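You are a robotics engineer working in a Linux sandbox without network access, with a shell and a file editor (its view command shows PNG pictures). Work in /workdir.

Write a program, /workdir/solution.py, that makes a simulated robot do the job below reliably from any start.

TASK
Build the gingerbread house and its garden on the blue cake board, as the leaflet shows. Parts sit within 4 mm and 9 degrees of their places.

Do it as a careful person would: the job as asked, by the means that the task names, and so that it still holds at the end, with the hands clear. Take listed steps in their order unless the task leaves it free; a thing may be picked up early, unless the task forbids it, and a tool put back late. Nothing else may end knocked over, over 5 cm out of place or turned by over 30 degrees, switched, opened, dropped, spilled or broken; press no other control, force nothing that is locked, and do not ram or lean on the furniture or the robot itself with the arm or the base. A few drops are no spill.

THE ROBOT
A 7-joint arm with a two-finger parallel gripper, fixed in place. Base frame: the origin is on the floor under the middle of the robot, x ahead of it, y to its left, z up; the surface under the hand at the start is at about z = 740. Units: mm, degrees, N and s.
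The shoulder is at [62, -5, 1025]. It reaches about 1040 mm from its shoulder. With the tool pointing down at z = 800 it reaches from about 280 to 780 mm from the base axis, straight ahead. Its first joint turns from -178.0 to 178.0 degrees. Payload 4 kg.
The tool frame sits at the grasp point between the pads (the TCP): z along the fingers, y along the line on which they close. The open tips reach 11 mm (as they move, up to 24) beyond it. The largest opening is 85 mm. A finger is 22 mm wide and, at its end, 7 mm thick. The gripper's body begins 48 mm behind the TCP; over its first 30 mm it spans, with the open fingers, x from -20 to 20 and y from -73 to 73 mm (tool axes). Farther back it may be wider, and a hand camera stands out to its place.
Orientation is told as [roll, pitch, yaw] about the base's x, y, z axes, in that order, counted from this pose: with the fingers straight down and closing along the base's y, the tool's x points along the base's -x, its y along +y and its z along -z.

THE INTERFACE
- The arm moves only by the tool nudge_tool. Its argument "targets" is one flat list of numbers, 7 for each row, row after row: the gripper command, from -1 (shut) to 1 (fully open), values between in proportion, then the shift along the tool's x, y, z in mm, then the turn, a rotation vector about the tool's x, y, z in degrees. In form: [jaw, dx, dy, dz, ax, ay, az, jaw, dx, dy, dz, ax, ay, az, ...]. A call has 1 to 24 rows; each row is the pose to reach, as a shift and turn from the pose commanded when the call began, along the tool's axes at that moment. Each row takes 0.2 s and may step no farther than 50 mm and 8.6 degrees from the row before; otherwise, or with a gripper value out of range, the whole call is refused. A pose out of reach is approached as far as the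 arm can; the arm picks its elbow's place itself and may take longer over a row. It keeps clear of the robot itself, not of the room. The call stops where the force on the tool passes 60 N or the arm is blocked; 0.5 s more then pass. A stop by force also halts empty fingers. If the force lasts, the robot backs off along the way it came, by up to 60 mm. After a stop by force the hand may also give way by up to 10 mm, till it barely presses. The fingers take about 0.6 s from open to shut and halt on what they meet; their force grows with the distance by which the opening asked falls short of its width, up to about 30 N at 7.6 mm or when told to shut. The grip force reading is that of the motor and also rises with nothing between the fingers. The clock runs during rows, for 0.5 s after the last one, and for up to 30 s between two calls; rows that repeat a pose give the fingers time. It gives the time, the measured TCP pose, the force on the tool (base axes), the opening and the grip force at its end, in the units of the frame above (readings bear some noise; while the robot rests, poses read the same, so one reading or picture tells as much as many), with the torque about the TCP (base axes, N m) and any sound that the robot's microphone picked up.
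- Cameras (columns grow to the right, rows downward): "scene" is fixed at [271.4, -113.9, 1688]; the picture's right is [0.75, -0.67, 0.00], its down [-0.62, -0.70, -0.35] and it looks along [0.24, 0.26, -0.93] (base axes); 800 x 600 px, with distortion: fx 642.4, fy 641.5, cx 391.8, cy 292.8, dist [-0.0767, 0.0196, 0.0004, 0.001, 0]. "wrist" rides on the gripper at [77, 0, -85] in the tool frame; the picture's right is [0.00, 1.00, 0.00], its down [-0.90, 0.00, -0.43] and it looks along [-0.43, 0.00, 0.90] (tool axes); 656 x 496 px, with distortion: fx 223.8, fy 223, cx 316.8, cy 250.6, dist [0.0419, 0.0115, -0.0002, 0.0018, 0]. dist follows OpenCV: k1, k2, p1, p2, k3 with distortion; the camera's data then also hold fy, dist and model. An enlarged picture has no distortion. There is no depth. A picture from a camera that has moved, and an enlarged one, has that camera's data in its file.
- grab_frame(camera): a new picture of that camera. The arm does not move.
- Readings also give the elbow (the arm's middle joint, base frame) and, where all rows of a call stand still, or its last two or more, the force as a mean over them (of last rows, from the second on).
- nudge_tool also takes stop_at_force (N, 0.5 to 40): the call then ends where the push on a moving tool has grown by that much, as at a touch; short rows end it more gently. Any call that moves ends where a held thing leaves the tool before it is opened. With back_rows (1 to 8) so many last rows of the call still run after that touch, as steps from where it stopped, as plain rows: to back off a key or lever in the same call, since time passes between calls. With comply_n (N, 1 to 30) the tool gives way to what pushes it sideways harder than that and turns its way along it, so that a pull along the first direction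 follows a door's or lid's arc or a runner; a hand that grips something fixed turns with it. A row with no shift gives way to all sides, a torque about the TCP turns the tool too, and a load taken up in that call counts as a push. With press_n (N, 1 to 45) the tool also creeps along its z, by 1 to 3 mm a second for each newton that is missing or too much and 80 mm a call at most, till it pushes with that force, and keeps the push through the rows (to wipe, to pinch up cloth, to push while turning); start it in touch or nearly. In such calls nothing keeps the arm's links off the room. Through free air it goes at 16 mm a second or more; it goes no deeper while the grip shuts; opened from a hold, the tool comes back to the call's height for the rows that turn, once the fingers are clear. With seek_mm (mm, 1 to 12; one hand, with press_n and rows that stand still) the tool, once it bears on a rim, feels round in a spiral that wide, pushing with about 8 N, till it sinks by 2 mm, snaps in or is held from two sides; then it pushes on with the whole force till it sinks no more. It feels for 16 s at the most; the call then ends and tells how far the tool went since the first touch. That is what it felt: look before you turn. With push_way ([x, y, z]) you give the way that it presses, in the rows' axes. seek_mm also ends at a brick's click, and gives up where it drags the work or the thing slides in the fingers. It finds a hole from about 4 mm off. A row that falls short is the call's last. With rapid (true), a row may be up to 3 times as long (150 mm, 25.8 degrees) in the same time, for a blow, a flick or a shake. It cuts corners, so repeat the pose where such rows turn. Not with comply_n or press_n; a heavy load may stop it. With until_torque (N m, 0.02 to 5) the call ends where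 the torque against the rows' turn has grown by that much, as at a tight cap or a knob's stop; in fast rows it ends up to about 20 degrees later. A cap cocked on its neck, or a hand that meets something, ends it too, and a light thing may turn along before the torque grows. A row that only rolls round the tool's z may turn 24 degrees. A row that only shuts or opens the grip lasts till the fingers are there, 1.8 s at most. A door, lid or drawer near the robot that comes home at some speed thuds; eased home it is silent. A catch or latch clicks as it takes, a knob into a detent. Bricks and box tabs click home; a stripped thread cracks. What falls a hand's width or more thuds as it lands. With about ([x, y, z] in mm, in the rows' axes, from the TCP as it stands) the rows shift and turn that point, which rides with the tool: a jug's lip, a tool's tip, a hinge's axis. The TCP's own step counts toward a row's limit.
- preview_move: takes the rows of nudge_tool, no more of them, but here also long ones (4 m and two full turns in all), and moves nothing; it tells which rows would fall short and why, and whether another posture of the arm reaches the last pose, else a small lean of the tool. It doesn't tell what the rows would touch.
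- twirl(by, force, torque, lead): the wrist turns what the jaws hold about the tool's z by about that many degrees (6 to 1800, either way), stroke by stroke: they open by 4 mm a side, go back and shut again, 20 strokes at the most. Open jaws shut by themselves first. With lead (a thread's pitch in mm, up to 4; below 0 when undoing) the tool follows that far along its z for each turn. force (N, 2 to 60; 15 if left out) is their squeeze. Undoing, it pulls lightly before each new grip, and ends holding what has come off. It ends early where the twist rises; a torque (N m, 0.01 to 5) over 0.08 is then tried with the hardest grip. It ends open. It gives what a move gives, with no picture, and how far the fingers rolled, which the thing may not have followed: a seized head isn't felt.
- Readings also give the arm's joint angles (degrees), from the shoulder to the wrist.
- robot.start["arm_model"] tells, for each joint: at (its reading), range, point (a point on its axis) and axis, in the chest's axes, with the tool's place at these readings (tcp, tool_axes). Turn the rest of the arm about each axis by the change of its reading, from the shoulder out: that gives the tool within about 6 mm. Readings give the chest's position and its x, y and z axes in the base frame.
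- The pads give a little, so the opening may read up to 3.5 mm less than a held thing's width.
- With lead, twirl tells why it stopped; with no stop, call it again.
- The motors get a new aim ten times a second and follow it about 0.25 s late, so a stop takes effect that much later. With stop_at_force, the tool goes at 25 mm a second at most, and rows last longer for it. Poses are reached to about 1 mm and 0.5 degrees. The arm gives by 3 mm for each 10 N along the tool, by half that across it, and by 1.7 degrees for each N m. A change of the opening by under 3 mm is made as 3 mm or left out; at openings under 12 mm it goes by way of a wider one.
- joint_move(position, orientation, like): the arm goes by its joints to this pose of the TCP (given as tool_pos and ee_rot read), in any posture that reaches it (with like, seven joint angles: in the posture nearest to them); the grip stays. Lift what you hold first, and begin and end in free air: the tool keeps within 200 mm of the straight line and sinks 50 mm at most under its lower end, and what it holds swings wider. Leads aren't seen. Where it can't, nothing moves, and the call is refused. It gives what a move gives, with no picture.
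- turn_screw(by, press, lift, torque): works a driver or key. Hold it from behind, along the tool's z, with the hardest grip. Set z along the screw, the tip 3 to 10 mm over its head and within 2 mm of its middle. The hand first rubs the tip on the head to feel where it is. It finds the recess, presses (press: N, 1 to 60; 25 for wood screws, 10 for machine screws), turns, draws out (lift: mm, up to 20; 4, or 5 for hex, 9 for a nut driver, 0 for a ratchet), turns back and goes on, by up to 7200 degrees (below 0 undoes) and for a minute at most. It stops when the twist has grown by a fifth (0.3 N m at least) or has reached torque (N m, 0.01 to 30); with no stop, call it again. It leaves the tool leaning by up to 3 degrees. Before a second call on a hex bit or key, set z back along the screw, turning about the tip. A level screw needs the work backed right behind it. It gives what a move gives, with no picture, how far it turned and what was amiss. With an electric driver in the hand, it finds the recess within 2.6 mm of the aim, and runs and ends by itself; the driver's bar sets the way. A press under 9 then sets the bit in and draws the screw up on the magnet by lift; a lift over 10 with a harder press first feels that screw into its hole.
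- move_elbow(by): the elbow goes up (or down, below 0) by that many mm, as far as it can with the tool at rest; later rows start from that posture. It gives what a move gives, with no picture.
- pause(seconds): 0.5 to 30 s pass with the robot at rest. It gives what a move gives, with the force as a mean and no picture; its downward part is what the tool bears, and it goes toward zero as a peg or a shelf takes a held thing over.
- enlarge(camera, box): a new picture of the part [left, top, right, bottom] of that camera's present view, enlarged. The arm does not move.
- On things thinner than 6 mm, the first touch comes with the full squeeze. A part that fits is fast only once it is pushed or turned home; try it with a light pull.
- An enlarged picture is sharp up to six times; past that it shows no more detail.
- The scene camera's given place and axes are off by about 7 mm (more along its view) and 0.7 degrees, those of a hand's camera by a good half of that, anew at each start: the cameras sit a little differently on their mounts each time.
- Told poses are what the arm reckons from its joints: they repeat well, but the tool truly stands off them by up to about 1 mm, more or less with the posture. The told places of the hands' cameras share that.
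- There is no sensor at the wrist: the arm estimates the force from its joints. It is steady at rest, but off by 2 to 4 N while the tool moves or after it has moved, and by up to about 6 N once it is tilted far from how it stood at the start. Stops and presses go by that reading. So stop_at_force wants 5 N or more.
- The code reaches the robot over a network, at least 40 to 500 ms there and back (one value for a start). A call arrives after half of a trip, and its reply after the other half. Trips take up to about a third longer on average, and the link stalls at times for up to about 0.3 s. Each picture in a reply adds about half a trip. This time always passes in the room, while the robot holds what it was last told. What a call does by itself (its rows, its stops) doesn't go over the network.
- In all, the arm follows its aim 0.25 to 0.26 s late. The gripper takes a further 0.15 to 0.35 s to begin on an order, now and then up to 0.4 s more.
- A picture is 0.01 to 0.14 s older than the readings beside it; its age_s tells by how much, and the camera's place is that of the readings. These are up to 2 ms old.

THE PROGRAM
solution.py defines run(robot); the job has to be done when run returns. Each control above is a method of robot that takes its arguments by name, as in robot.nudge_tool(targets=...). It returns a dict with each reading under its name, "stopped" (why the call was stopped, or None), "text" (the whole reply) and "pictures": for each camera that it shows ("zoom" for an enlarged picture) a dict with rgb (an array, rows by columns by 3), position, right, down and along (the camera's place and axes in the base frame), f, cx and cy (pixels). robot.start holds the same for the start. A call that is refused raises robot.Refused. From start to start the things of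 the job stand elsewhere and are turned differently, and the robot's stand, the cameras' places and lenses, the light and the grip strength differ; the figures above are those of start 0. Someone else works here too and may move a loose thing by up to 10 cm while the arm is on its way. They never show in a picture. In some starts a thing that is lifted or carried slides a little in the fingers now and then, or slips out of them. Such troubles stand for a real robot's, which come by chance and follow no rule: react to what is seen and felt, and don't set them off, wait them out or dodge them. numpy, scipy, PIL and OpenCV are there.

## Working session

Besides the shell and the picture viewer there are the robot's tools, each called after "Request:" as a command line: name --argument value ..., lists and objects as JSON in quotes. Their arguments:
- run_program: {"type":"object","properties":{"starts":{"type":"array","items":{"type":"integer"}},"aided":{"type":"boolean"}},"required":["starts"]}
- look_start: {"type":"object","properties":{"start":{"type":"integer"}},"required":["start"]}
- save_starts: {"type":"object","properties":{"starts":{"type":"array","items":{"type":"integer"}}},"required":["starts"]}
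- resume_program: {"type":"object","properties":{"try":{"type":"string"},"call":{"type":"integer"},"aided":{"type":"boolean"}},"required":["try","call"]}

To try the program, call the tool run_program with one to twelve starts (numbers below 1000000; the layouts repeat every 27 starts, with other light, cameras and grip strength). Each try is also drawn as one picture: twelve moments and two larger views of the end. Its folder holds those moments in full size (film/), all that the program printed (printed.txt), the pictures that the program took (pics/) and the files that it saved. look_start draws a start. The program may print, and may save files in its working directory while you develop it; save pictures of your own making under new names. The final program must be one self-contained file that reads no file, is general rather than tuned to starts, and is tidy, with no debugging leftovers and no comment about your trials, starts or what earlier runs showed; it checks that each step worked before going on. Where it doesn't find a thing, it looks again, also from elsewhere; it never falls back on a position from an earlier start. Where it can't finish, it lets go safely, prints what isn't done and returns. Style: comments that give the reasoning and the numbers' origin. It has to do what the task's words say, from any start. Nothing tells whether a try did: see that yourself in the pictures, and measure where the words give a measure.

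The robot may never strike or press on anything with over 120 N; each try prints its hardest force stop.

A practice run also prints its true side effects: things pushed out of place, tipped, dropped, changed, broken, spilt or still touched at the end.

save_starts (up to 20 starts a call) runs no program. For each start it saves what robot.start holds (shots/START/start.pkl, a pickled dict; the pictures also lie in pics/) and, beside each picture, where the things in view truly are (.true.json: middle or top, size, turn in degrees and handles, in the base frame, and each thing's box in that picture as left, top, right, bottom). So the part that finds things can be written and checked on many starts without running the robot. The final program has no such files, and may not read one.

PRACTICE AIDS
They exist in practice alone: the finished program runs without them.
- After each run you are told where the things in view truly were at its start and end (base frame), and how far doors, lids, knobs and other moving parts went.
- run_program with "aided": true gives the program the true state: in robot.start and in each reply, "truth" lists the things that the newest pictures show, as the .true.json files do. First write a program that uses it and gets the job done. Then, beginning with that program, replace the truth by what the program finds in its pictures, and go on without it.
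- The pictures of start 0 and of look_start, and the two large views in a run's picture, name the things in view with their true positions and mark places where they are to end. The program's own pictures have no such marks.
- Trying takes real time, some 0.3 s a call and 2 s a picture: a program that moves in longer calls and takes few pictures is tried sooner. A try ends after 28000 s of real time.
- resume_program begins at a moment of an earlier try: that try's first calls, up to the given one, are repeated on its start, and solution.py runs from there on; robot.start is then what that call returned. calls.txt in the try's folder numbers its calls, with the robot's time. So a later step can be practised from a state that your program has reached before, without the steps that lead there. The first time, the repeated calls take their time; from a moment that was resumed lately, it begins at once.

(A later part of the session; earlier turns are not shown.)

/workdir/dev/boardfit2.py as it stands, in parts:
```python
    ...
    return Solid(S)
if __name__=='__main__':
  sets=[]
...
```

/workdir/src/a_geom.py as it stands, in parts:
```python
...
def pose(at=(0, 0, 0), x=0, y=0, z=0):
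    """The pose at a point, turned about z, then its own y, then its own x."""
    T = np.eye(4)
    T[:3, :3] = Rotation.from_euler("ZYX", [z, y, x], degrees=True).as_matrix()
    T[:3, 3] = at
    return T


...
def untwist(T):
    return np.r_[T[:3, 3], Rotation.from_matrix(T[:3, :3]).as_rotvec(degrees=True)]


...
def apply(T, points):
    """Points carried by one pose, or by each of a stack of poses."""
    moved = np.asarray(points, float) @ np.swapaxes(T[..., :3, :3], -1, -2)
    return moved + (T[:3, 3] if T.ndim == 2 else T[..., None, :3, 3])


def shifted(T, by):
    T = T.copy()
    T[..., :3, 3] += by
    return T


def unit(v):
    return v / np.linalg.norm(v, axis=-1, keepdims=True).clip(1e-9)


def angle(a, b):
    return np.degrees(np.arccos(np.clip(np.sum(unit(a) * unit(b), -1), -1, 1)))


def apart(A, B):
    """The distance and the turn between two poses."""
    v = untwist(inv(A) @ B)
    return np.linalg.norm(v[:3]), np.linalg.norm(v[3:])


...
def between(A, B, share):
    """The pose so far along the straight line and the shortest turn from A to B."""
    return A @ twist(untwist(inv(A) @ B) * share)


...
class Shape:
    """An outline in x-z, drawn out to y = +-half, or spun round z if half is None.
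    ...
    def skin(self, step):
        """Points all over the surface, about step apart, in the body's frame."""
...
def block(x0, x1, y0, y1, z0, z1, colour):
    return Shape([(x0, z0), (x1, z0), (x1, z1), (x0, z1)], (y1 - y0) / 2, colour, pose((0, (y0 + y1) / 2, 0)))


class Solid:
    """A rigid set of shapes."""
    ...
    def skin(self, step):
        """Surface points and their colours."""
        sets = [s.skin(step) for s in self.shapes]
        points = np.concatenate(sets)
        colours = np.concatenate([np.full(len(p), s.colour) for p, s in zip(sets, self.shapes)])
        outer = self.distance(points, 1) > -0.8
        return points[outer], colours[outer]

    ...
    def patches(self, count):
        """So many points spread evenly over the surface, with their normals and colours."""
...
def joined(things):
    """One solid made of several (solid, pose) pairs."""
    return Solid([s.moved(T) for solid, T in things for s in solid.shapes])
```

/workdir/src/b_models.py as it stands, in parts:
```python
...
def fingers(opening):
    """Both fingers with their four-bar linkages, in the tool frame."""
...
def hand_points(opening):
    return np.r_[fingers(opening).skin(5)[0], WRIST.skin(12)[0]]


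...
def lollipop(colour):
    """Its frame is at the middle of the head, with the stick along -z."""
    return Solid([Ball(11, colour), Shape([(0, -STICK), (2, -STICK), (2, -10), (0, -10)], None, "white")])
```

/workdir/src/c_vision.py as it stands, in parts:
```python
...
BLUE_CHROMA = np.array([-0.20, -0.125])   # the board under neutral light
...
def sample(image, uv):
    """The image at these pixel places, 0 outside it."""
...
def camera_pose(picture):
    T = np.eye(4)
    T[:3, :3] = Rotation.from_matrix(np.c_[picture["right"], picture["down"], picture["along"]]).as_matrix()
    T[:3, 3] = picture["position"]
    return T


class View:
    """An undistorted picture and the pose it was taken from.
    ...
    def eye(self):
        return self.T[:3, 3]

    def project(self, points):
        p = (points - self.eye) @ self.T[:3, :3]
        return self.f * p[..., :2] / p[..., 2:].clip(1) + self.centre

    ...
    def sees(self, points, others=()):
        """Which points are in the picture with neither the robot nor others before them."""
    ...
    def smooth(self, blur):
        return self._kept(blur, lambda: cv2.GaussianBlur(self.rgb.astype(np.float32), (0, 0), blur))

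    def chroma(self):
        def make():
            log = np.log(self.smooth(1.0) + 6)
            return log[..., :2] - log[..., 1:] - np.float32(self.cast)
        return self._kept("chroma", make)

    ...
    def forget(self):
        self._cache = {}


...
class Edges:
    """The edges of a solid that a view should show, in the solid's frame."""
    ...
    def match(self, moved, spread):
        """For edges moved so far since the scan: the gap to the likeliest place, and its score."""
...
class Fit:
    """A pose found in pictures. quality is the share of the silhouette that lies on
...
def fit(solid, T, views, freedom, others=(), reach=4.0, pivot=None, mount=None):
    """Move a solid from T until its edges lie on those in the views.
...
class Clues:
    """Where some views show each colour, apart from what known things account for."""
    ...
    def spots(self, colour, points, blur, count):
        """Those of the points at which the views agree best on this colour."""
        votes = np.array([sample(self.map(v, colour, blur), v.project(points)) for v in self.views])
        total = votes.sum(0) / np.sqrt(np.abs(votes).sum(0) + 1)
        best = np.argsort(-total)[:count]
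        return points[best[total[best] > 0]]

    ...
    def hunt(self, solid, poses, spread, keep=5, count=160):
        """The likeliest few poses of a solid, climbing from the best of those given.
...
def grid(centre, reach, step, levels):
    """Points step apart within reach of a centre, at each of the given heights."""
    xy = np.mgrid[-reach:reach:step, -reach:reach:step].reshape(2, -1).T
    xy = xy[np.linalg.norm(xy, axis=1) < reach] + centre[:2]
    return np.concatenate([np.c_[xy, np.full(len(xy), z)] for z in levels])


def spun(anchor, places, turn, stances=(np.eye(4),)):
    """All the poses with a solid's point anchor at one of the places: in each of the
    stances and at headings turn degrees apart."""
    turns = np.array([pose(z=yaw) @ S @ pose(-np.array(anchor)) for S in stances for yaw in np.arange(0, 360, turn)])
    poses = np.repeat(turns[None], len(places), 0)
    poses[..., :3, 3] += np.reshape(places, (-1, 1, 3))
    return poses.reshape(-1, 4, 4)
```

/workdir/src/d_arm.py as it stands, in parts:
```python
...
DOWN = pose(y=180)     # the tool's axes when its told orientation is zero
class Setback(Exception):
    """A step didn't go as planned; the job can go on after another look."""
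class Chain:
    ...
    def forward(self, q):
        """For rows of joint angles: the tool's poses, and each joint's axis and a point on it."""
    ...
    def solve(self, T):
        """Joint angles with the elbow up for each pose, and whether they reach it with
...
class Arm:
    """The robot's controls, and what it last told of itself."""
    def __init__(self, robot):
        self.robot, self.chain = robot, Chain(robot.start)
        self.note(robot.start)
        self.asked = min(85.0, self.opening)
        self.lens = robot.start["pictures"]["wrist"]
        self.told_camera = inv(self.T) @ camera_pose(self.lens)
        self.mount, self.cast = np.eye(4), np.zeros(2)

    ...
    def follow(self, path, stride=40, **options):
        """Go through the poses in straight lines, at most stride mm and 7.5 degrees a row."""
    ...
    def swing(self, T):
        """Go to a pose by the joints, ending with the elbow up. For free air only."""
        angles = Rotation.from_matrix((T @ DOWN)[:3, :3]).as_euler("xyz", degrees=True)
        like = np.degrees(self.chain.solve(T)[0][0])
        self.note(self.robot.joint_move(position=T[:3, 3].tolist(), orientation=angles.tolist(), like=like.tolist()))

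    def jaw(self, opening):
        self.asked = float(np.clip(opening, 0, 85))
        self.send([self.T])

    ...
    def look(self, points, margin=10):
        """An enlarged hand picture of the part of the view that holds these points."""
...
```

```bash
cd /workdir && cat > src/e_parts.py <<'EOF'
from d_arm import *  # DEV

# ------------------------------------------------------------------ the parts and the ways to hold them

class Grip:
    """The tool's pose in a part's frame, the width between the pads, and how much to avoid it."""

    def __init__(self, T, width, cost, bite):
        self.T, self.width, self.cost = T, width, cost
        self.wide = min(85, round(width + 11))            # the opening on the way in and out
        self.pivot = pose((0, 0, tip(width) - bite))      # the middle of the contact, in the tool frame


def grips(point, closing, width, tilts, bites, offsets=(0,), cost=0.0, way=-Z):
    """Grips on a point, closing along an axis. The tool comes along way, tilted about that
    axis; its tips reach bite past the point, with the pads shifted sideways by offset."""
    found = []
    for y, tilt, bite, offset in itertools.product((closing, -closing), tilts, bites, offsets):
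        T = np.eye(4)
        z = Rotation.from_rotvec(y * tilt, degrees=True).apply(way)
        T[:3, :3] = np.c_[np.cross(y, z), y, z]
        T[:3, 3] = point + (bite - tip(width)) * z + offset * T[:3, 0]
        found.append(Grip(T, width, cost + (tilt / 60) ** 2 + 0.3 * (bites[0] - bite) + 0.1 * abs(offset), bite))
    return found


def level_axes(step):
    return [pose(z=yaw)[:3, 0] for yaw in range(0, 180, step)]


def either_way(*tilts):
    return sorted({*tilts, *(-t for t in tilts)})


class Kind:
    """What like parts share.

    stances are the ways it can rest on a level surface (poses over that surface),
    flips the turns that leave it looking the same, stages the heights over its place
    at which it is looked at on the way down, and play how far it may turn in the
    fingers about the tool's x, y and z.
    """

    def __init__(self, solid, ways_to_hold, stances, stages, play, turn=180):
        self.solid, self.grips, self.stances, self.stages, self.play = solid, ways_to_hold, stances, stages, play
        self.colour = solid.shapes[0].colour
        self.flips = [pose(z=yaw) for yaw in range(0, 360, turn)]
        self.round = turn < 90

    def error(self, T, goal):
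        """The distance and the turn from a pose to a goal, whichever way round the part is."""
        distance = np.linalg.norm(apply(T, self.solid.middle) - apply(goal, self.solid.middle))
        if self.round:
            return distance, angle(T[:3, 2], goal[:3, 2])
        return distance, min(apart(T, goal @ flip)[1] for flip in self.flips)


def plate_kind(solid, height, bites, stages):
    """A plate is held by its faces at this height. The first stage clears the rails
    (9.5 mm high) or the parts between which it goes down."""
    held = grips(height * Z, Y, THICK, either_way(0, 15, 30, 45), bites)
    stances = [np.eye(4), pose((0, 0, THICK / 2), x=90)]
    return Kind(solid, held, stances, stages, (0.3, 3, 0.3))


def lollipop_kind(colour):
    upright = [g for axis in level_axes(15) for g in grips(0 * Z, axis, 22, either_way(0, 20), [8])]
    lying = grips(0 * Z, Y, 22, either_way(30, 40, 50, 60, 80, 100), [8, 5], [0, -5, 5])
    # Lying, it rests on its head and on the end of its stick.
    stances = [pose((0, 0, 11), y=90 - np.degrees(np.arcsin(9 / STICK)))]
    return Kind(lollipop(colour), upright + lying, stances, [22], (3, 4, 3), turn=15)


def chimney_kind():
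    tilts = either_way(0, 20, 35, 45, 55, 70, 90, 135, 180)
    held = grips(23 * Z, Y, 22, tilts, [8, 5], [0, -5, 5]) + grips(23 * Z, X, 32, tilts, [8, 5], [0, -5, 5], cost=0.5)
    stances = [np.eye(4), pose((0, 0, 11), x=90), pose((0, 0, 16), y=90), pose((0, 0, 36.5), x=180)]
    return Kind(CHIMNEY, held, stances, [16], (0.5, 3, 0.5))


def roof_kind():
    held = [g for axis in level_axes(30) for g in grips(17 * Z, axis, 18, either_way(0, 15, 30), [7.5, 5.5, 3.5])]
    return Kind(ROOF, held, [np.eye(4)], [14], (1, 3, 3))


class Thing:
    """A solid with its pose, once found, and the thing that it rests on and moves with."""

    def __init__(self, name, solid):
        self.name, self.solid, self.T, self.base = name, solid, None, None


class Part(Thing):
    """goal is its place on the board; it comes packed at rest on its holder."""

    def __init__(self, name, kind, goal, holder, rest):
        super().__init__(name, kind.solid)
        self.kind, self.goal, self.holder, self.rest = kind, goal, holder, rest


def kit(slotted, flat):
    """The parts in the leaflet's order."""
    side, fence, roof = plate_kind(SIDE, 52, [11, 8], [80, 16]), plate_kind(FENCE, 22, [8, 6], [16]), roof_kind()
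    # A roof lies on the slopes with its lower edge 1.2 mm short of the gables' hooks.
    eave = pose((GABLE[5][0], 0, GABLE[5][1]), y=PITCH) @ pose((-34.6 - 1.2, 0, 0))
    # The chimney's notch sits where the roofs' upper faces would meet.
    ridge = GABLE[6][1] + THICK / np.cos(np.radians(PITCH)) - 12.3
    head = pose((0, 0, STICK))
    return [
        Part("window gable", plate_kind(WINDOW, 89, [12, 9], [16]), BACK, slotted, SLOTS[5]),
        Part("door gable", plate_kind(DOOR, 89, [12, 9], [16]), FRONT, slotted, SLOTS[6]),
        Part("left side piece", side, WALLS[0], slotted, SLOTS[0]),
        Part("right side piece", side, WALLS[1], slotted, SLOTS[1]),
        Part("left roof", roof, HOUSE @ pose(z=180) @ eave, flat, ROOF_RESTS[0]),
        Part("right roof", roof, HOUSE @ eave, flat, ROOF_RESTS[1]),
        Part("chimney", chimney_kind(), HOUSE @ pose((0, 0, ridge)), flat, pose((135, 0, 0), z=90)),
        Part("forked tree half", plate_kind(FORKED, 53, [11, 8], [16]), TREE, slotted, SLOTS[3]),
        # The pads must stay above the forked half's prongs, which reach 66 mm.
        Part("pointed tree half", plate_kind(POINTED, 75, [6.5, 4], [74, 41]), TREE @ pose(z=90), slotted, SLOTS[4]),
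        Part("red lollipop", lollipop_kind("red"), SOCKETS[0] @ head, flat, STICK_RESTS[0] @ head),
        Part("yellow lollipop", lollipop_kind("yellow"), SOCKETS[1] @ head, flat, STICK_RESTS[1] @ head),
        Part("figure", plate_kind(FIGURE, 54, [11, 8], [16]), FIGURE_SLOT, slotted, SLOTS[2]),
        Part("left fence", fence, FENCE_SLOTS[0], flat, FENCE_RESTS[0]),
        Part("right fence", fence, FENCE_SLOTS[1], flat, FENCE_RESTS[1]),
    ]
EOF
cat > src/f_bench.py <<'EOF'
from e_parts import *  # DEV

# ------------------------------------------------------------------ the bench and getting about on it

CLUTTER = 800.0    # the cloths and boxes around the work reach about 60 mm above the table
MARGIN = 12.0      # kept to everything on the way from place to place


class Relief:
    """The height of whatever is within MARGIN of each spot around a centre."""

    CELL, REACH = 4.0, 800.0

    def __init__(self, centre, things):
        self.origin = centre[:2] - self.REACH
        heights = np.full((int(2 * self.REACH / self.CELL),) * 2, CLUTTER, np.float32)
        for solid, T in things:
            points = apply(T, solid.skin(3 if solid.radius < 200 else 10)[0])
            np.maximum.at(heights, self.cells(points), points[:, 2])
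        size = 2 * int(MARGIN / self.CELL) + 1
        self.heights = cv2.dilate(heights, cv2.getStructuringElement(cv2.MORPH_ELLIPSE, (size, size)))

    def cells(self, points):
        k = ((points[..., :2] - self.origin) / self.CELL).astype(int).clip(0, int(2 * self.REACH / self.CELL) - 1)
        return k[..., 0], k[..., 1]

    def lift(self, poses, points):
        """How far each pose has to go up for its points to clear everything."""
        p = apply(poses, points)
        return (self.heights[self.cells(p)] + MARGIN - p[..., 2]).max(-1)


def arch(needs):
    """The lowest heights, one for each need, that meet them all without a dip between."""
    heights = np.array(needs, float)
    for i, j in itertools.combinations(range(len(needs)), 2):
        heights[i:j + 1] = np.maximum(heights[i:j + 1], np.linspace(needs[i], needs[j], j - i + 1))
    return heights


class Bench:
    """Where everything is, and the ways for the hand between it."""

    def __init__(self, arm):
        self.arm = arm
        self.board, self.leaflet = Thing("board", BOARD), Thing("leaflet", LEAFLET_ROOM)
        self.slotted, self.flat = Thing("slotted holder", SLOTTED), Thing("flat holder", FLAT)
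        self.parts = kit(self.slotted, self.flat)
        self.things = [self.board, self.slotted, self.flat, self.leaflet, *self.parts]
        self.held, self.in_hand = None, None    # the part in the fingers, and its pose in the tool frame

    def around(self, *leaving):
        """The (solid, pose) pairs of the things that have been found, without these."""
        if self.held:
            self.held.T = self.arm.T @ self.in_hand
        return [(t.solid, t.T) for t in self.things if t.T is not None and t not in leaving]

    def move(self, thing, T):
        """Note a thing's new pose, and take along what rests on it."""
        for part in self.parts:
            if part.base is thing and part.T is not None:
                part.T = T @ inv(thing.T) @ part.T
        thing.T = T

    def relief(self):
        return Relief(self.board.T[:3, 3], self.around(self.held))

    def moving_points(self, opening=None):
        """The surface of the hand and of what it holds, in the tool frame."""
        points = hand_points(round(self.arm.asked if opening is None else opening))
        return np.r_[points, apply(self.in_hand, self.held.solid.skin(5)[0])] if self.held else points

    def route(self, A, B, points, relief):
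        """Poses that lead up from A, over everything and down to B, or None.

        The tool turns as the joints would take it, which keeps the last joint within
        its range. The way bows toward the robot where that saves a climb.
        """
        chain = self.arm.chain
        q = chain.solve([A, B])[0]
        steps = int(max(np.linalg.norm(B[:2, 3] - A[:2, 3]) / 17, np.degrees(np.abs(q[1] - q[0]).max()) / 3.5)) + 1
        share = np.linspace(0, 1, 2 * (steps // 2) + 3)[:, None]
        level = chain.forward(q[0] + share * (q[1] - q[0]))[0]
        level[0], level[-1] = A, B
        line = A[:3, 3] + share * (B[:3, 3] - A[:3, 3])
        ways = []
        for bow in (0, 50, 100):
            poses = level.copy()
            poses[:, :3, 3] = line - unit(line * [1, 1, 0]) * bow * np.sin(np.pi * share)
            poses[:, 2, 3] = arch(line[:, 2] + relief.lift(poses, points).clip(0))
            ways.append((poses[:, 2, 3].max() + bow / 2, poses[::2]))
        for _, poses in sorted(ways, key=lambda way: way[0]):
            if chain.solve(poses)[1].all():
                # A repeated pose keeps the lagging arm from cutting a corner.
                rise = [poses[0]] * 2 if poses[0, 2, 3] > A[2, 3] + 1 else []
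                fall = [poses[-1]] * 2 if poses[-1, 2, 3] > B[2, 3] + 1 else []
                return [*rise, *poses[1:-1], *fall, B]
        return None

    def travel(self, T):
        path = self.route(self.arm.T, T, self.moving_points(), self.relief())
        if path is None:
            raise Setback("there is no clear way there")
        self.arm.follow(path, 45)

    def viewpoints(self, target, distance):
        """Clear, reachable tool poses that have the target this far from the camera, in the
        part of the picture that the fingers leave free."""
        poses = []
        for yaw, pitch, aside, up in itertools.product(range(0, 360, 20), (-20, 0, 20), (-25, 0, 25), (10, 25)):
            T = pose(z=yaw) @ DOWN @ pose(y=pitch)
            C = T @ self.arm.camera
            poses.append(shifted(T, target - apply(C @ pose(x=up, y=aside), distance * Z)))
        poses = np.array(poses)
        poses = poses[self.relief().lift(poses, self.moving_points()) < 0]
        q, reached = self.arm.chain.solve(poses) if len(poses) else (np.zeros((0, 7)), [])
        return poses[reached], q[reached]

    def tour(self, points, count, leaving=(), earlier=(), turning=False):
        """Look at these points from so many sides, each one well apart from those before.
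        With turning, the tool's headings are well apart too."""
        centre = (points.min(0) + points.max(0)) / 2
        distance = max(165.0, 1.3 * np.linalg.norm(points - centre, axis=1).max())
        options = [self.viewpoints(centre, distance + more) for more in (0, 70)]
        poses, q = (np.concatenate(c) for c in zip(*options))
        cameras = poses @ self.arm.camera
        ways = cameras[:, :3, 3] - centre
        own = np.linalg.norm(ways, axis=1) / 100 + ((angle(ways, Z) - 27) / 15) ** 2
        probes = points[np.random.default_rng(0).permutation(len(points))[:40]]
        others, views = self.around(*leaving), []
        for _ in range(count):
            cost = own + 0.5 * np.abs(q - self.arm.q).max(1)
            for view in [*earlier, *views]:
                cost += ((45 - angle(ways, view.eye - centre)).clip(0) / 15) ** 2
                cost += turning * ((75 - angle(cameras[:, :3, 0], view.T[:3, 0])).clip(0) / 15) ** 2
            best = np.argsort(cost)[:25]
            for i in best:
                view = View(self.arm.lens, cameras[i], screens=[(fingers(round(self.arm.asked)), poses[i])])
                cost[i] += 8 * (1 - view.sees(probes, others).mean())
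            for i in best[np.argsort(cost[best])][:8]:
                path = self.route(self.arm.T, poses[i], self.moving_points(), self.relief())
                if path:
                    self.arm.follow(path, 45)
                    views.append(self.arm.look(points))
                    break
        if not views:
            raise Setback("there is no place to look from")
        return views
EOF
cat > src/g_finder.py <<'EOF'
from f_bench import *  # DEV

# ------------------------------------------------------------------ finding things

GOOD = 0.55        # a right pose has over this share of its outline on the pictures' edges

# For the first search: the board's top in a rim of table, and the leaflet with the table before it.
RIMMED_BOARD = Solid([BOARD.shapes[0]] + [block(*box, -14, -13, "wood") for box in (
    (-145, -132, -130, 130), (132, 145, -130, 130), (-132, 132, -133, -120), (-132, 132, 120, 133))])
LEAFLET_FOOT = Solid([Shape([(-210, 0), (210, 0), (210, 40), (-210, 40)], 0.5, "white", pose(x=-27))] + [
    block(*box, -1, 0, "wood") for box in ((-240, 240, -25, -2), (-240, -214, -2, 30), (214, 240, -2, 30))])


def bounds(solid, T, more=0.0):
    """The corners of a box around a solid."""
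    return apply(T, list(itertools.product(*zip(solid.low - more, solid.high + more))))


def surface(solid, T):
    return apply(T, solid.patches(200)[0])


def best_fit(solid, starts, views, freedom, others=(), reach=5.0):
    """The best of the fits from each of some poses."""
    fits = [fit(solid, T, views, freedom, others, reach, T @ pose(solid.middle)) for T in starts]
    return max(fits, key=lambda f: f.quality * f.count / (f.count + 20), default=Fit(None))


def blue_patch(picture):
    """Where a picture shows a light blue patch as large as the board, or None."""
    view = View(picture, camera_pose(picture))
    cells = np.mgrid[-1000:1000:10, -1000:1000:10].transpose(1, 2, 0)
    uv = view.project(np.dstack([cells, np.full(cells.shape[:2], TABLE_TOP + BOARD_THICK)]))
    # The floor and the clothes have blue in them too, but are darker than the picture's average.
    light = view.smooth(1.0)[..., 2] > np.median(view.rgb)
    blue = sample(view.colour("blue") * light, uv)
    share = cv2.blur(blue, (19, 19)) - 0.7 * cv2.blur(blue, (45, 45))
    best = np.unravel_index(share.argmax(), share.shape)
    return np.r_[cells[best], TABLE_TOP] if share[best] > 0.2 else None


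class Finder:
    """Finds the things on the bench and keeps the bench's account of them up to date."""

    def __init__(self, bench):
        self.bench, self.arm = bench, bench.arm

    def overview(self, spot):
        """Three wide pictures around a spot, from well above the leaflet's top."""
        reach = np.clip(np.hypot(*spot[:2]) - 120, 390, 520)
        bearing = np.degrees(np.arctan2(spot[1], spot[0]))
        first = -np.sign(np.degrees(self.arm.q[0]) - bearing) or 1
        views = []
        for turn in (-22, 0, 22):
            T = pose(z=bearing + first * turn) @ pose((reach, 0, TABLE_TOP + 360), z=180) @ DOWN @ pose(y=20)
            if views:
                self.arm.follow([T], 45)
            else:
                self.arm.follow([shifted(self.arm.T, Z * max(0, T[2, 3] - self.arm.T[2, 3]))])
                self.arm.swing(T)
            corners = apply(T @ self.arm.camera, [(-78, -100, 100), (78, 15, 100)])
            views.append(self.arm.look(corners, 0))
        return views

    def spots_to_try(self):
        """Where the board may be: by the first pictures, by the scene camera once the arm
        has moved, and at last all around the front of the robot."""
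        for picture in self.arm.robot.start["pictures"].values():
            yield blue_patch(picture)
        for bearing in (0, 70, -70):
            yield apply(pose(z=bearing), 550 * X)
            yield blue_patch(self.arm.robot.grab_frame(camera="scene")["pictures"]["scene"])

    def find_board(self, views, centre, reach):
        """The board's fit. Its outline is the same turned by a half, and nearly so by a
        quarter; the icing rails tell which way round it lies."""
        clues = Clues(views)
        places = clues.spots("blue", grid(centre, reach, 15, [TABLE_TOP + BOARD_THICK]), 50, 120)
        slabs = clues.hunt(RIMMED_BOARD, spun(0 * Z, places, 10), (10, 10, 0, 0, 0, 5), keep=1, count=400)
        starts = [T @ pose(z=turn) for T in slabs for turn in (0, 90, 180, 270)]
        return best_fit(BOARD, starts, views, (10, 10, 3, 0.1, 0.1, 4), reach=10)

    def packed(self, holder):
        """The parts that stay put on a holder, as one solid in the holder's frame."""
        parts = [p for p in self.bench.parts if p.holder is holder and p.solid.radius > 36]
        return joined([(p.solid, p.rest) for p in parts])

    def survey(self):
        """Find everything, and learn how the hand camera sits on its mount."""
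        bench, arm = self.bench, self.arm
        arm.jaw(85)
        for spot in self.spots_to_try():
            if spot is not None:
                views = self.overview(spot)
                for view in views:
                    view.wobble = 2.0       # the camera's mount isn't known yet
                found = self.find_board(views, spot, 350)
                log("board", found)  # DEV
                if found.quality > 0.4:
                    break
        else:
            raise Setback("the board isn't to be seen")
        bench.board.T = found.T
        self.balance(views)
        centre = found.T[:3, 3]

        clues = Clues(views, bench.around())
        # The leaflet stands behind the board and faces the robot.
        places = clues.spots("wood", grid(centre, 380, 12, [TABLE_TOP]), 0, 9999)
        poses = spun(-10 * Y, places, 6)
        poses = poses[(angle(poses[:, :3, 1], poses[:, :3, 3] - centre) < 30) & (angle(poses[:, :3, 1], centre * [1, 1, 0]) < 60)]
        bench.leaflet.T = clues.hunt(LEAFLET_FOOT, poses, (8, 8, 0, 0, 0, 3), keep=1, count=300)[0]
        # The trees mark the slotted holder, and a roof's knob the flat one.
        for holder, colour, anchor in ((bench.slotted, "green", (0, 0, 25)), (bench.flat, "red", (-35, 0, 18))):
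            places = clues.spots(colour, grid(centre, 450, 8, [TABLE_TOP + HOLDER_THICK + anchor[2]]), 3, 2000)
            starts = clues.hunt(self.packed(holder), spun(anchor, places, 6), (8, 8, 0, 0, 0, 3), keep=3, count=300)
            found = best_fit(self.packed(holder), starts, views, (6, 6, 3, 0.1, 0.1, 3), reach=7)
            log(holder.name, found)  # DEV
            if found.quality < 0.3:
                raise Setback(f"the {holder.name} isn't to be seen")
            holder.T = found.T
        for part in bench.parts:
            part.T, part.base = part.holder.T @ part.rest, part.holder
        show("overview", views, bench.around(bench.leaflet) + [(LEAFLET, bench.leaflet.T)])  # DEV

        seen = self.calibrate()
        for holder in (bench.slotted, bench.flat):
            views = bench.tour(surface(holder.solid, holder.T), 3, [holder, *bench.parts])
            found = fit(self.packed(holder), holder.T, views, (5, 5, 3, 0.05, 0.05, 2), reach=8)
            log(holder.name, found)  # DEV
            bench.move(holder, found.T)
            for part in bench.parts:
                if part.holder is holder:
                    self.confirm(part, views, (2, 2, 1, 3, 3, 3) if part.kind.round else (2, 2, 0.7, 0.7, 0.7, 1.5))
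            seen += views
        for part in bench.parts:
            if part.T is None:
                self.search(part, seen, centre, 450)
        show("survey", seen, bench.around(bench.leaflet))  # DEV

    def balance(self, views):
        """Take the camera's colour cast from the board's known blue."""
        top = apply(self.bench.board.T, grid(0 * Z, 110, 8, [0]))
        shades = np.concatenate([sample(v.chroma(), v.project(top[v.sees(top)])) for v in views])
        self.arm.cast = self.arm.cast + np.median(shades, 0) - BLUE_CHROMA
        for view in views:
            view.cast = self.arm.cast
            view.forget()

    def calibrate(self):
        """Solve for the board's pose and the camera's mount together, from four sides."""
        bench, arm = self.bench, self.arm
        views = bench.tour(surface(BOARD, bench.board.T), 4, [bench.board], turning=True)
        # The told mount is off by about 4 mm and 0.4 degrees.
        for reach in (12, 3):
            found = fit(BOARD, bench.board.T, views, (6, 6, 3, 0.05, 0.05, 2), reach=reach, mount=(4, 4, 6, 0.5, 0.5, 0.5))
            log("calibrated", found, untwist(found.mount))  # DEV
            bench.board.T, arm.mount = found.T, arm.mount @ found.mount
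            for view in views:
                view.T = view.T @ found.mount
        if found.quality < GOOD:
            raise Setback("the board moved while it was being measured")
        return views

    def confirm(self, part, views, freedom):
        """Refine a part's pose; if it isn't where it was thought to be, forget that."""
        found = best_fit(part.solid, [part.T], views, freedom, self.bench.around(part, self.bench.leaflet), reach=4)
        log("confirm", part.name, found)  # DEV
        part.T = found.T if found.quality > GOOD and found.count > 15 else None
        return part.T is not None

    def search(self, part, views, centre, reach):
        """Look through the views for a part that may be lying anywhere within reach."""
        bench, kind = self.bench, part.kind
        others = bench.around(part, bench.leaflet)
        clues = Clues(views, others)
        places = clues.spots(kind.colour, grid(centre, reach, 5, TABLE_TOP + np.arange(5, 80, 6)), 4, 400)
        if kind.round:
            # First the head, then the way its stick points.
            heads = clues.hunt(Solid(part.solid.shapes[:1]), spun(0 * Z, places, 360), (4, 4, 4, 0, 0, 0), keep=2)
            stances = [pose(y=lean) for lean in range(0, 140, 6)]
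            starts = [T for H in heads for T in clues.hunt(part.solid, spun(0 * Z, [H[:3, 3]], 6, stances), (1, 1, 1, 3, 3, 3), keep=2)]
        else:
            starts = clues.hunt(part.solid, spun(part.solid.middle, places, 20, kind.stances), (4, 4, 4, 6, 6, 10), keep=6)
        found = best_fit(part.solid, starts, views, (4, 4, 4, 8, 8, 8), others, reach=4)
        log("search", part.name, found)  # DEV
        if found.quality > GOOD:
            part.T = found.T
        return part.T is not None
EOF
cat > src/z_dev.py <<'EOF'
import pickle, time, os
_t0=time.process_time(); _state={'t':0,'n':0,'dir':'.'}
def _fmt(a):
    if type(a).__name__=='Fit':
        if a.T is None: return 'none'
        e=Rotation.from_matrix(a.T[:3,:3]).as_euler('ZYX',degrees=True)
        return 'q%.2f n%d at %s ypr %s'%(a.quality,a.count,np.round(a.T[:3,3],1),np.round(e,1))+('' if a.doubt is None else ' sd %s'%np.round(a.doubt,2))
    if isinstance(a,dict) and 'tool_pos' in a:
        _state['t']=a['t']; return '%s %s o%s g%s F%s q%s %s %s'%(a['tool_pos'],a['ee_rot'],a['opening'],a['grasp_force'],a['force'],[round(x) for x in a['joint angles']],a.get('stopped') or '',a.get('heard') or '')
    if isinstance(a,np.ndarray): return str(np.round(a,2))
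    if isinstance(a,(float,np.floating)): return '%.2f'%a
    return str(a)
def log(*a):
    np.set_printoptions(suppress=True,linewidth=200)
    s=' '.join(_fmt(x) for x in a)
    with open(_state['dir']+'/log.txt','a') as f: print('[%.0f/%.0f]'%(_state['t'],time.process_time()-_t0),s,file=f)
def record(view,picture,arm): _state['n']+=1; view.n=_state['n']
def show(tag,views,items):
    if not _state.get('show'): return
    for v in views:
        im=np.ascontiguousarray((255*(v.rgb[...,::-1]/255)**.75).astype(np.uint8))
        for j,(s,T) in enumerate(items):
            if np.linalg.norm(v.project(apply(T,s.middle))-v.size/2)>700: continue
            e=Edges(s,T,v,[x for i,x in enumerate(items) if i!=j])
            for uv,r in zip(v.project(apply(T,e.p)),e.rim):
                if r: cv2.circle(im,tuple(int(x) for x in np.round(uv*8)),5,(0,255,0),-1,cv2.LINE_AA,3)
        cv2.imwrite(_state['dir']+'/%03d_%s.jpg'%(v.n,tag.replace(' ','_')),im)
class Tape:
    def __init__(s,robot):
        s.r=robot; s.start=robot.start; s.Refused=robot.Refused; s.f=open('tape.pkl','wb'); pickle.dump(robot.start,s.f)
    def __getattr__(s,name):
        def call(**kw):
            try: r=getattr(s.r,name)(**kw)
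            except s.Refused as ex:
                pickle.dump((name,kw,str(ex)),s.f); s.f.flush(); raise
            pickle.dump((name,kw,r),s.f); s.f.flush(); return r
        return call
EOF
cat > src/h_main.py <<'EOF'
from g_finder import *  # DEV

def run(robot):
    robot = Tape(robot) if not hasattr(robot, "replay") else robot  # DEV
    arm = Arm(robot); bench = Bench(arm); finder = Finder(bench)
    try:
        finder.survey()
    except Setback as e:
        print('setback', e)
    _state['bench']=bench
    print([p.name for p in bench.parts if p.T is None])
EOF
cat > build.py <<'EOF'
import sys,glob,re
final='final' in sys.argv
out=[]
for f in sorted(glob.glob('/workdir/src/*.py')):
    if f.endswith('z_dev.py') and final: continue
    L=[l for l in open(f).read().split('\n') if not (l.rstrip().endswith('# DEV') and (final or re.match(r'from \w+ import \*',l)))]
    out.append('\n'.join(L).strip('\n'))
open(sys.argv[-1] if sys.argv[-1].endswith('.py') and len(sys.argv)>1 else '/workdir/solution.py','w').write('\n\n\n'.join(out)+'\n')
EOF
cat > replay.py <<'EOF'
import sys,pickle,os,glob,subprocess,importlib.util,traceback,json,numpy as np
def load():
    p='/tmp/sol_%d.py'%os.getpid(); subprocess.run(['python','/workdir/build.py',p]); sp=importlib.util.spec_from_file_location('sol',p); m=importlib.util.module_from_spec(sp); sp.loader.exec_module(m); return m
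class End(BaseException): pass
class Replay:
    replay=True
    class Refused(Exception): pass
    def __init__(s,d,limit=10**9): s.f=open(d+'/tape.pkl','rb'); s.start=pickle.load(s.f); s.n=0; s.limit=limit
    def __getattr__(s,name):
        def call(**kw):
            try: n,k,r=pickle.load(s.f)
            except EOFError: raise End('tape ended')
            s.n+=1
            if s.n>s.limit: raise End('limit')
            if n!=name: raise End('diverged at call %d: %s vs %s'%(s.n,name,n))
            if isinstance(r,str): raise s.Refused(r)
            return r
        return call
def truth(start):
    th=[]
    for c in ('scene','wrist'):
        for t in json.load(open(f'/workdir/shots/{start%27}/pics/000_{c}.true.json'))['things']:
            if not any(u['name']==t['name'] and u['centre']==t['centre'] for u in th): th.append(t)
    return th
def replay(d,show=True,limit=10**9,m=None):
    m=m or load(); o=d+'/re'; os.makedirs(o,exist_ok=True)
    for f in glob.glob(o+'/*'): os.remove(f)
    m._state.update(dir=o,show=show,n=0)
    try: m.run(Replay(d,limit))
    except End as e: print(e)
    return m
if __name__=='__main__': replay(sys.argv[1].rstrip('/'),limit=int(sys.argv[2]) if len(sys.argv)>2 else 10**9)
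EOF
python build.py && cat > /tmp/t.py <<'EOF'
import sys; sys.path.insert(0,'/workdir')
from replay import *
m=load()
for i in range(27):
    s=pickle.load(open(f'/workdir/shots/{i}/start.pkl','rb')); b=[t for t in truth(i) if 'board' in t['name']][0]['centre']
    print(i,[None if (p:=m.blue_patch(pic)) is None else round(np.linalg.norm(p[:2]-b[:2])) for pic in s['pictures'].values()],end='; ')
EOF
python /tmp/t.py
```

```text
0 [41, 22]; 1 [18, 20]; 2 [None, 31]; 3 [10, 80]; 4 [40, 34]; 5 [17, 34]; 6 [24, 41]; 7 [31, 67]; 8 [36, 36]; 9 [21, 2]; 10 [6, 14]; 11 [24, 25]; 12 [19, 35]; 13 [50, 27]; 14 [23, 32]; 15 [8, 29]; 16 [32, 31]; 17 [19, 23]; 18 [32, 33]; 19 [21, 40]; 20 [22, 40]; 21 [71, 8]; 22 [30, 28]; 23 [38, 41]; 24 [57, 14]; 25 [55, 31]; 26 [33, 22]; 
```

Request:
run_program --starts '[4,24]'

```text
start 4: the program ran to its end; ended at 73 s after 30 calls; force stops 0; side effects: none; picture: runs/012_start4/film.png
truly, at the start (base frame, mm): blue cake board middle [587.0, 319.0, 754.0], turned -90.0 degrees; gingerbread window gable middle [611.0, 548.0, 803.0], turned -87.0 degrees; gingerbread door gable middle [656.0, 550.0, 803.0], turned -87.0 degrees; gingerbread side piece middle [386.0, 538.0, 781.0], turned -87.0 degrees; gingerbread side piece middle [431.0, 540.0, 781.0], turned -87.0 degrees; gingerbread roof piece middle [478.0, 96.0, 762.0], turned -2.0 degrees; gingerbread roof piece middle [570.0, 92.0, 762.0], turned -2.0 degrees; gingerbread chimney middle [647.0, 89.0, 768.0], turned -92.0 degrees; forked tree half middle [521.0, 544.0, 783.0], turned -87.0 degrees; pointed tree half middle [566.0, 546.0, 793.0], turned -87.0 degrees; gingerbread figure middle [476.0, 542.0, 783.0], turned -87.0 degrees; red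 lollipop middle [627.0, 49.0, 757.0], turned 9.0 degrees; yellow lollipop middle [665.0, 153.0, 753.0], turned 72.0 degrees; gingerbread fence middle [373.0, 100.0, 766.0], turned -92.0 degrees; gingerbread fence middle [415.0, 98.0, 766.0], turned -92.0 degrees; slotted holder middle [521.0, 544.0, 749.0], turned -87.0 degrees
truly, at the end (base frame, mm): blue cake board middle [587.0, 319.0, 754.0], turned -90.0 degrees; gingerbread window gable middle [611.0, 548.0, 803.0], turned -87.0 degrees; gingerbread door gable middle [656.0, 550.0, 803.0], turned -87.0 degrees; gingerbread side piece middle [386.0, 538.0, 781.0], turned -87.0 degrees; gingerbread side piece middle [431.0, 540.0, 781.0], turned -87.0 degrees; gingerbread roof piece middle [478.0, 96.0, 762.0], turned -2.0 degrees; gingerbread roof piece middle [570.0, 92.0, 762.0], turned -2.0 degrees; gingerbread chimney middle [647.0, 89.0, 768.0], turned -92.0 degrees; forked tree half middle [521.0, 544.0, 783.0], turned -87.0 degrees; pointed tree half middle [566.0, 546.0, 793.0], turned -87.0 degrees; gingerbread figure middle [476.0, 542.0, 783.0], turned -87.0 degrees; red lollipop middle [627.0, 49.0, 757.0], turned 9.0 degrees; yellow lollipop middle [665.0, 153.0, 753.0], turned 72.0 degrees; gingerbread fence middle [373.0, 100.0, 766.0], turned -92.0 degrees; gingerbread fence middle [415.0, 98.0, 766.0], turned -92.0 degrees; folded t-shirt middle [563.0, -103.0, 771.0], turned -89.0 degrees
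[]

start 24: the program ran to its end; ended at 76 s after 30 calls; force stops 0; side effects: none; picture: runs/012_start24/film.png
truly, at the start (base frame, mm): blue cake board middle [253.0, 566.0, 754.0], turned -128.0 degrees; gingerbread window gable middle [138.0, 774.0, 803.0], turned -43.0 degrees; gingerbread door gable middle [168.0, 807.0, 803.0], turned -43.0 degrees; gingerbread side piece middle [-15.0, 609.0, 781.0], turned -43.0 degrees; gingerbread side piece middle [16.0, 642.0, 781.0], turned -43.0 degrees; gingerbread roof piece middle [386.0, 361.0, 762.0], turned 45.0 degrees; gingerbread roof piece middle [451.0, 426.0, 762.0], turned 45.0 degrees; gingerbread chimney middle [506.0, 481.0, 768.0], turned -45.0 degrees; forked tree half middle [77.0, 708.0, 783.0], turned -43.0 degrees; pointed tree half middle [107.0, 741.0, 793.0], turned -43.0 degrees; gingerbread figure middle [46.0, 675.0, 783.0], turned -43.0 degrees; red lollipop middle [465.0, 555.0, 748.0], turned -58.0 degrees; yellow lollipop middle [436.0, 524.0, 752.0], turned -147.0 degrees; gingerbread fence middle [312.0, 286.0, 766.0], turned -45.0 degrees; gingerbread fence middle [341.0, 316.0, 766.0], turned -45.0 degrees; flat holder middle [411.0, 385.0, 752.0], turned -45.0 degrees
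truly, at the end (base frame, mm): blue cake board middle [253.0, 566.0, 754.0], turned -128.0 degrees; gingerbread window gable middle [138.0, 774.0, 803.0], turned -43.0 degrees; gingerbread door gable middle [168.0, 807.0, 803.0], turned -43.0 degrees; gingerbread side piece middle [-15.0, 609.0, 781.0], turned -43.0 degrees; gingerbread side piece middle [16.0, 642.0, 781.0], turned -43.0 degrees; gingerbread roof piece middle [386.0, 361.0, 762.0], turned 45.0 degrees; gingerbread roof piece middle [451.0, 426.0, 762.0], turned 45.0 degrees; gingerbread chimney middle [506.0, 481.0, 768.0], turned -45.0 degrees; forked tree half middle [77.0, 708.0, 783.0], turned -43.0 degrees; pointed tree half middle [107.0, 741.0, 793.0], turned -43.0 degrees; gingerbread figure middle [46.0, 675.0, 783.0], turned -43.0 degrees; red lollipop middle [465.0, 555.0, 748.0], turned -58.0 degrees; yellow lollipop middle [436.0, 524.0, 752.0], turned -147.0 degrees; gingerbread fence middle [312.0, 286.0, 766.0], turned -45.0 degrees; gingerbread fence middle [341.0, 316.0, 766.0], turned -45.0 degrees; peg block middle [431.0, 177.0, 760.0], turned -45.0 degrees
[]
```

```bash
cd /workdir; ls; wc -l src/*.py; grep -v "   arm" runs/012_start4/log.txt | head -80
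```

```text
build.py
dev
dump.py
mosaic.py
pics
replay.py
runs
shots
solution.py
src
start0
  315 src/a_geom.py
  135 src/b_models.py
  350 src/c_vision.py
  178 src/d_arm.py
  125 src/e_parts.py
  148 src/f_bench.py
  189 src/g_finder.py
   11 src/h_main.py
   37 src/z_dev.py
 1488 total
[15/4] board q0.89 n6246 at [589.4 322.7 755.9] ypr [-90.6   0.    0. ] sd [1.15 1.15 1.09 0.06 0.07 0.03]
[15/6] slotted holder q0.78 n2604 at [522.  547.  755.1] ypr [ 2.1 -0.2  0. ] sd [1.38 1.38 1.29 0.08 0.07 0.06]
[15/7] flat holder q0.60 n1475 at [512.9  96.5 752.9] ypr [-2.5 -0.   0. ] sd [1.17 1.21 1.32 0.1  0.1  0.1 ]
[42/9] calibrated q0.85 n8173 at [587.7 320.6 754.5] ypr [-90.1   0.1   0. ] sd [0.16 0.21 0.59 0.03 0.03 0.08] [ 1.31 -0.96  2.39 -0.18  0.12 -0.39]
[42/10] calibrated q0.85 n8174 at [587.7 320.6 754.4] ypr [-90.2   0.1   0.1] sd [0.16 0.21 0.59 0.03 0.03 0.08] [ 0.05 -0.07  0.08 -0.01 -0.02  0.01]
[61/10] slotted holder q0.63 n3245 at [521.5 544.1 752.4] ypr [ 2.7 -0.2  0. ] sd [0.18 0.18 0.19 0.04 0.03 0.02]
[61/11] confirm window gable q0.99 n402 at [612.3 548.5 751.9] ypr [92.7 -0.2 -0.4] sd [0.21 0.22 0.28 0.17 0.15 0.08]
[61/11] confirm door gable q0.86 n266 at [657.5 550.6 752.3] ypr [92.6 -0.1 -0.4] sd [0.26 0.29 0.32 0.19 0.2  0.11]
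[61/11] confirm left side piece q0.95 n241 at [384.7 537.7 750.7] ypr [92.6 -0.3  0.3] sd [0.22 0.29 0.41 0.35 0.27 0.22]
[61/11] confirm right side piece q0.85 n357 at [430.6 539.7 751.8] ypr [93.  -0.1  0.2] sd [0.21 0.27 0.37 0.3  0.23 0.25]
[61/11] confirm forked tree half q0.84 n426 at [521.5 544.2 752. ] ypr [92.8 -0.  -0.4] sd [0.21 0.21 0.32 0.24 0.19 0.34]
[61/11] confirm pointed tree half q0.87 n494 at [566.5 546.5 751.7] ypr [92.6 -0.3 -0.1] sd [0.2  0.22 0.3  0.19 0.13 0.39]
[61/11] confirm figure q0.69 n384 at [476.4 542.1 751.1] ypr [93.1  0.1 -0.3] sd [0.25 0.23 0.38 0.28 0.31 0.34]
[72/12] flat holder q0.61 n2819 at [513.8  96.5 751.6] ypr [-2.1  0.   0. ] sd [0.18 0.18 0.19 0.05 0.04 0.03]
[72/12] confirm left roof q0.95 n674 at [478.8  97.9 750.9] ypr [-2.1 -0.2 -0.1] sd [0.19 0.19 0.23 0.16 0.22 0.1 ]
[72/12] confirm right roof q0.92 n723 at [571.6  94.5 751.1] ypr [-2.1  0.4  0.1] sd [0.2  0.19 0.24 0.16 0.25 0.1 ]
[72/12] confirm chimney q0.76 n453 at [649.3  91.3 751.8] ypr [88.4  0.   0.2] sd [0.2  0.29 0.34 0.35 0.28 0.44]
[72/12] confirm red lollipop q0.01 n239 at [646.4  45.6 808.1] ypr [-2.1  0.  -0.2] sd [0.96 1.09 0.92 2.37 2.47 3.  ]
[72/12] confirm yellow lollipop q0.00 n63 at [650.2 137.4 808.1] ypr [-2.1 -0.1 -0. ] sd [1.25 1.1  0.99 2.34 2.54 3.  ]
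[72/12] confirm left fence q0.79 n225 at [373.2 101.9 751.9] ypr [88.  -0.4  0.1] sd [0.21 0.3  0.37 0.54 0.41 0.32]
[72/12] confirm right fence q0.92 n297 at [415.5  99.4 752.2] ypr [88.3  0.  -0.2] sd [0.24 0.26 0.34 0.54 0.35 0.25]
[72/14] search red lollipop q0.75 n340 at [632.   28.4 764.8] ypr [-111.    79.4  -28.3] sd [0.43 0.33 0.29 0.47 0.61 8.  ]
[72/16] search yellow lollipop q0.74 n384 at [690.  146.4 755.2] ypr [-141.1   81.4 -122.7] sd [0.35 0.2  0.3  0.29 0.62 8.  ]
```

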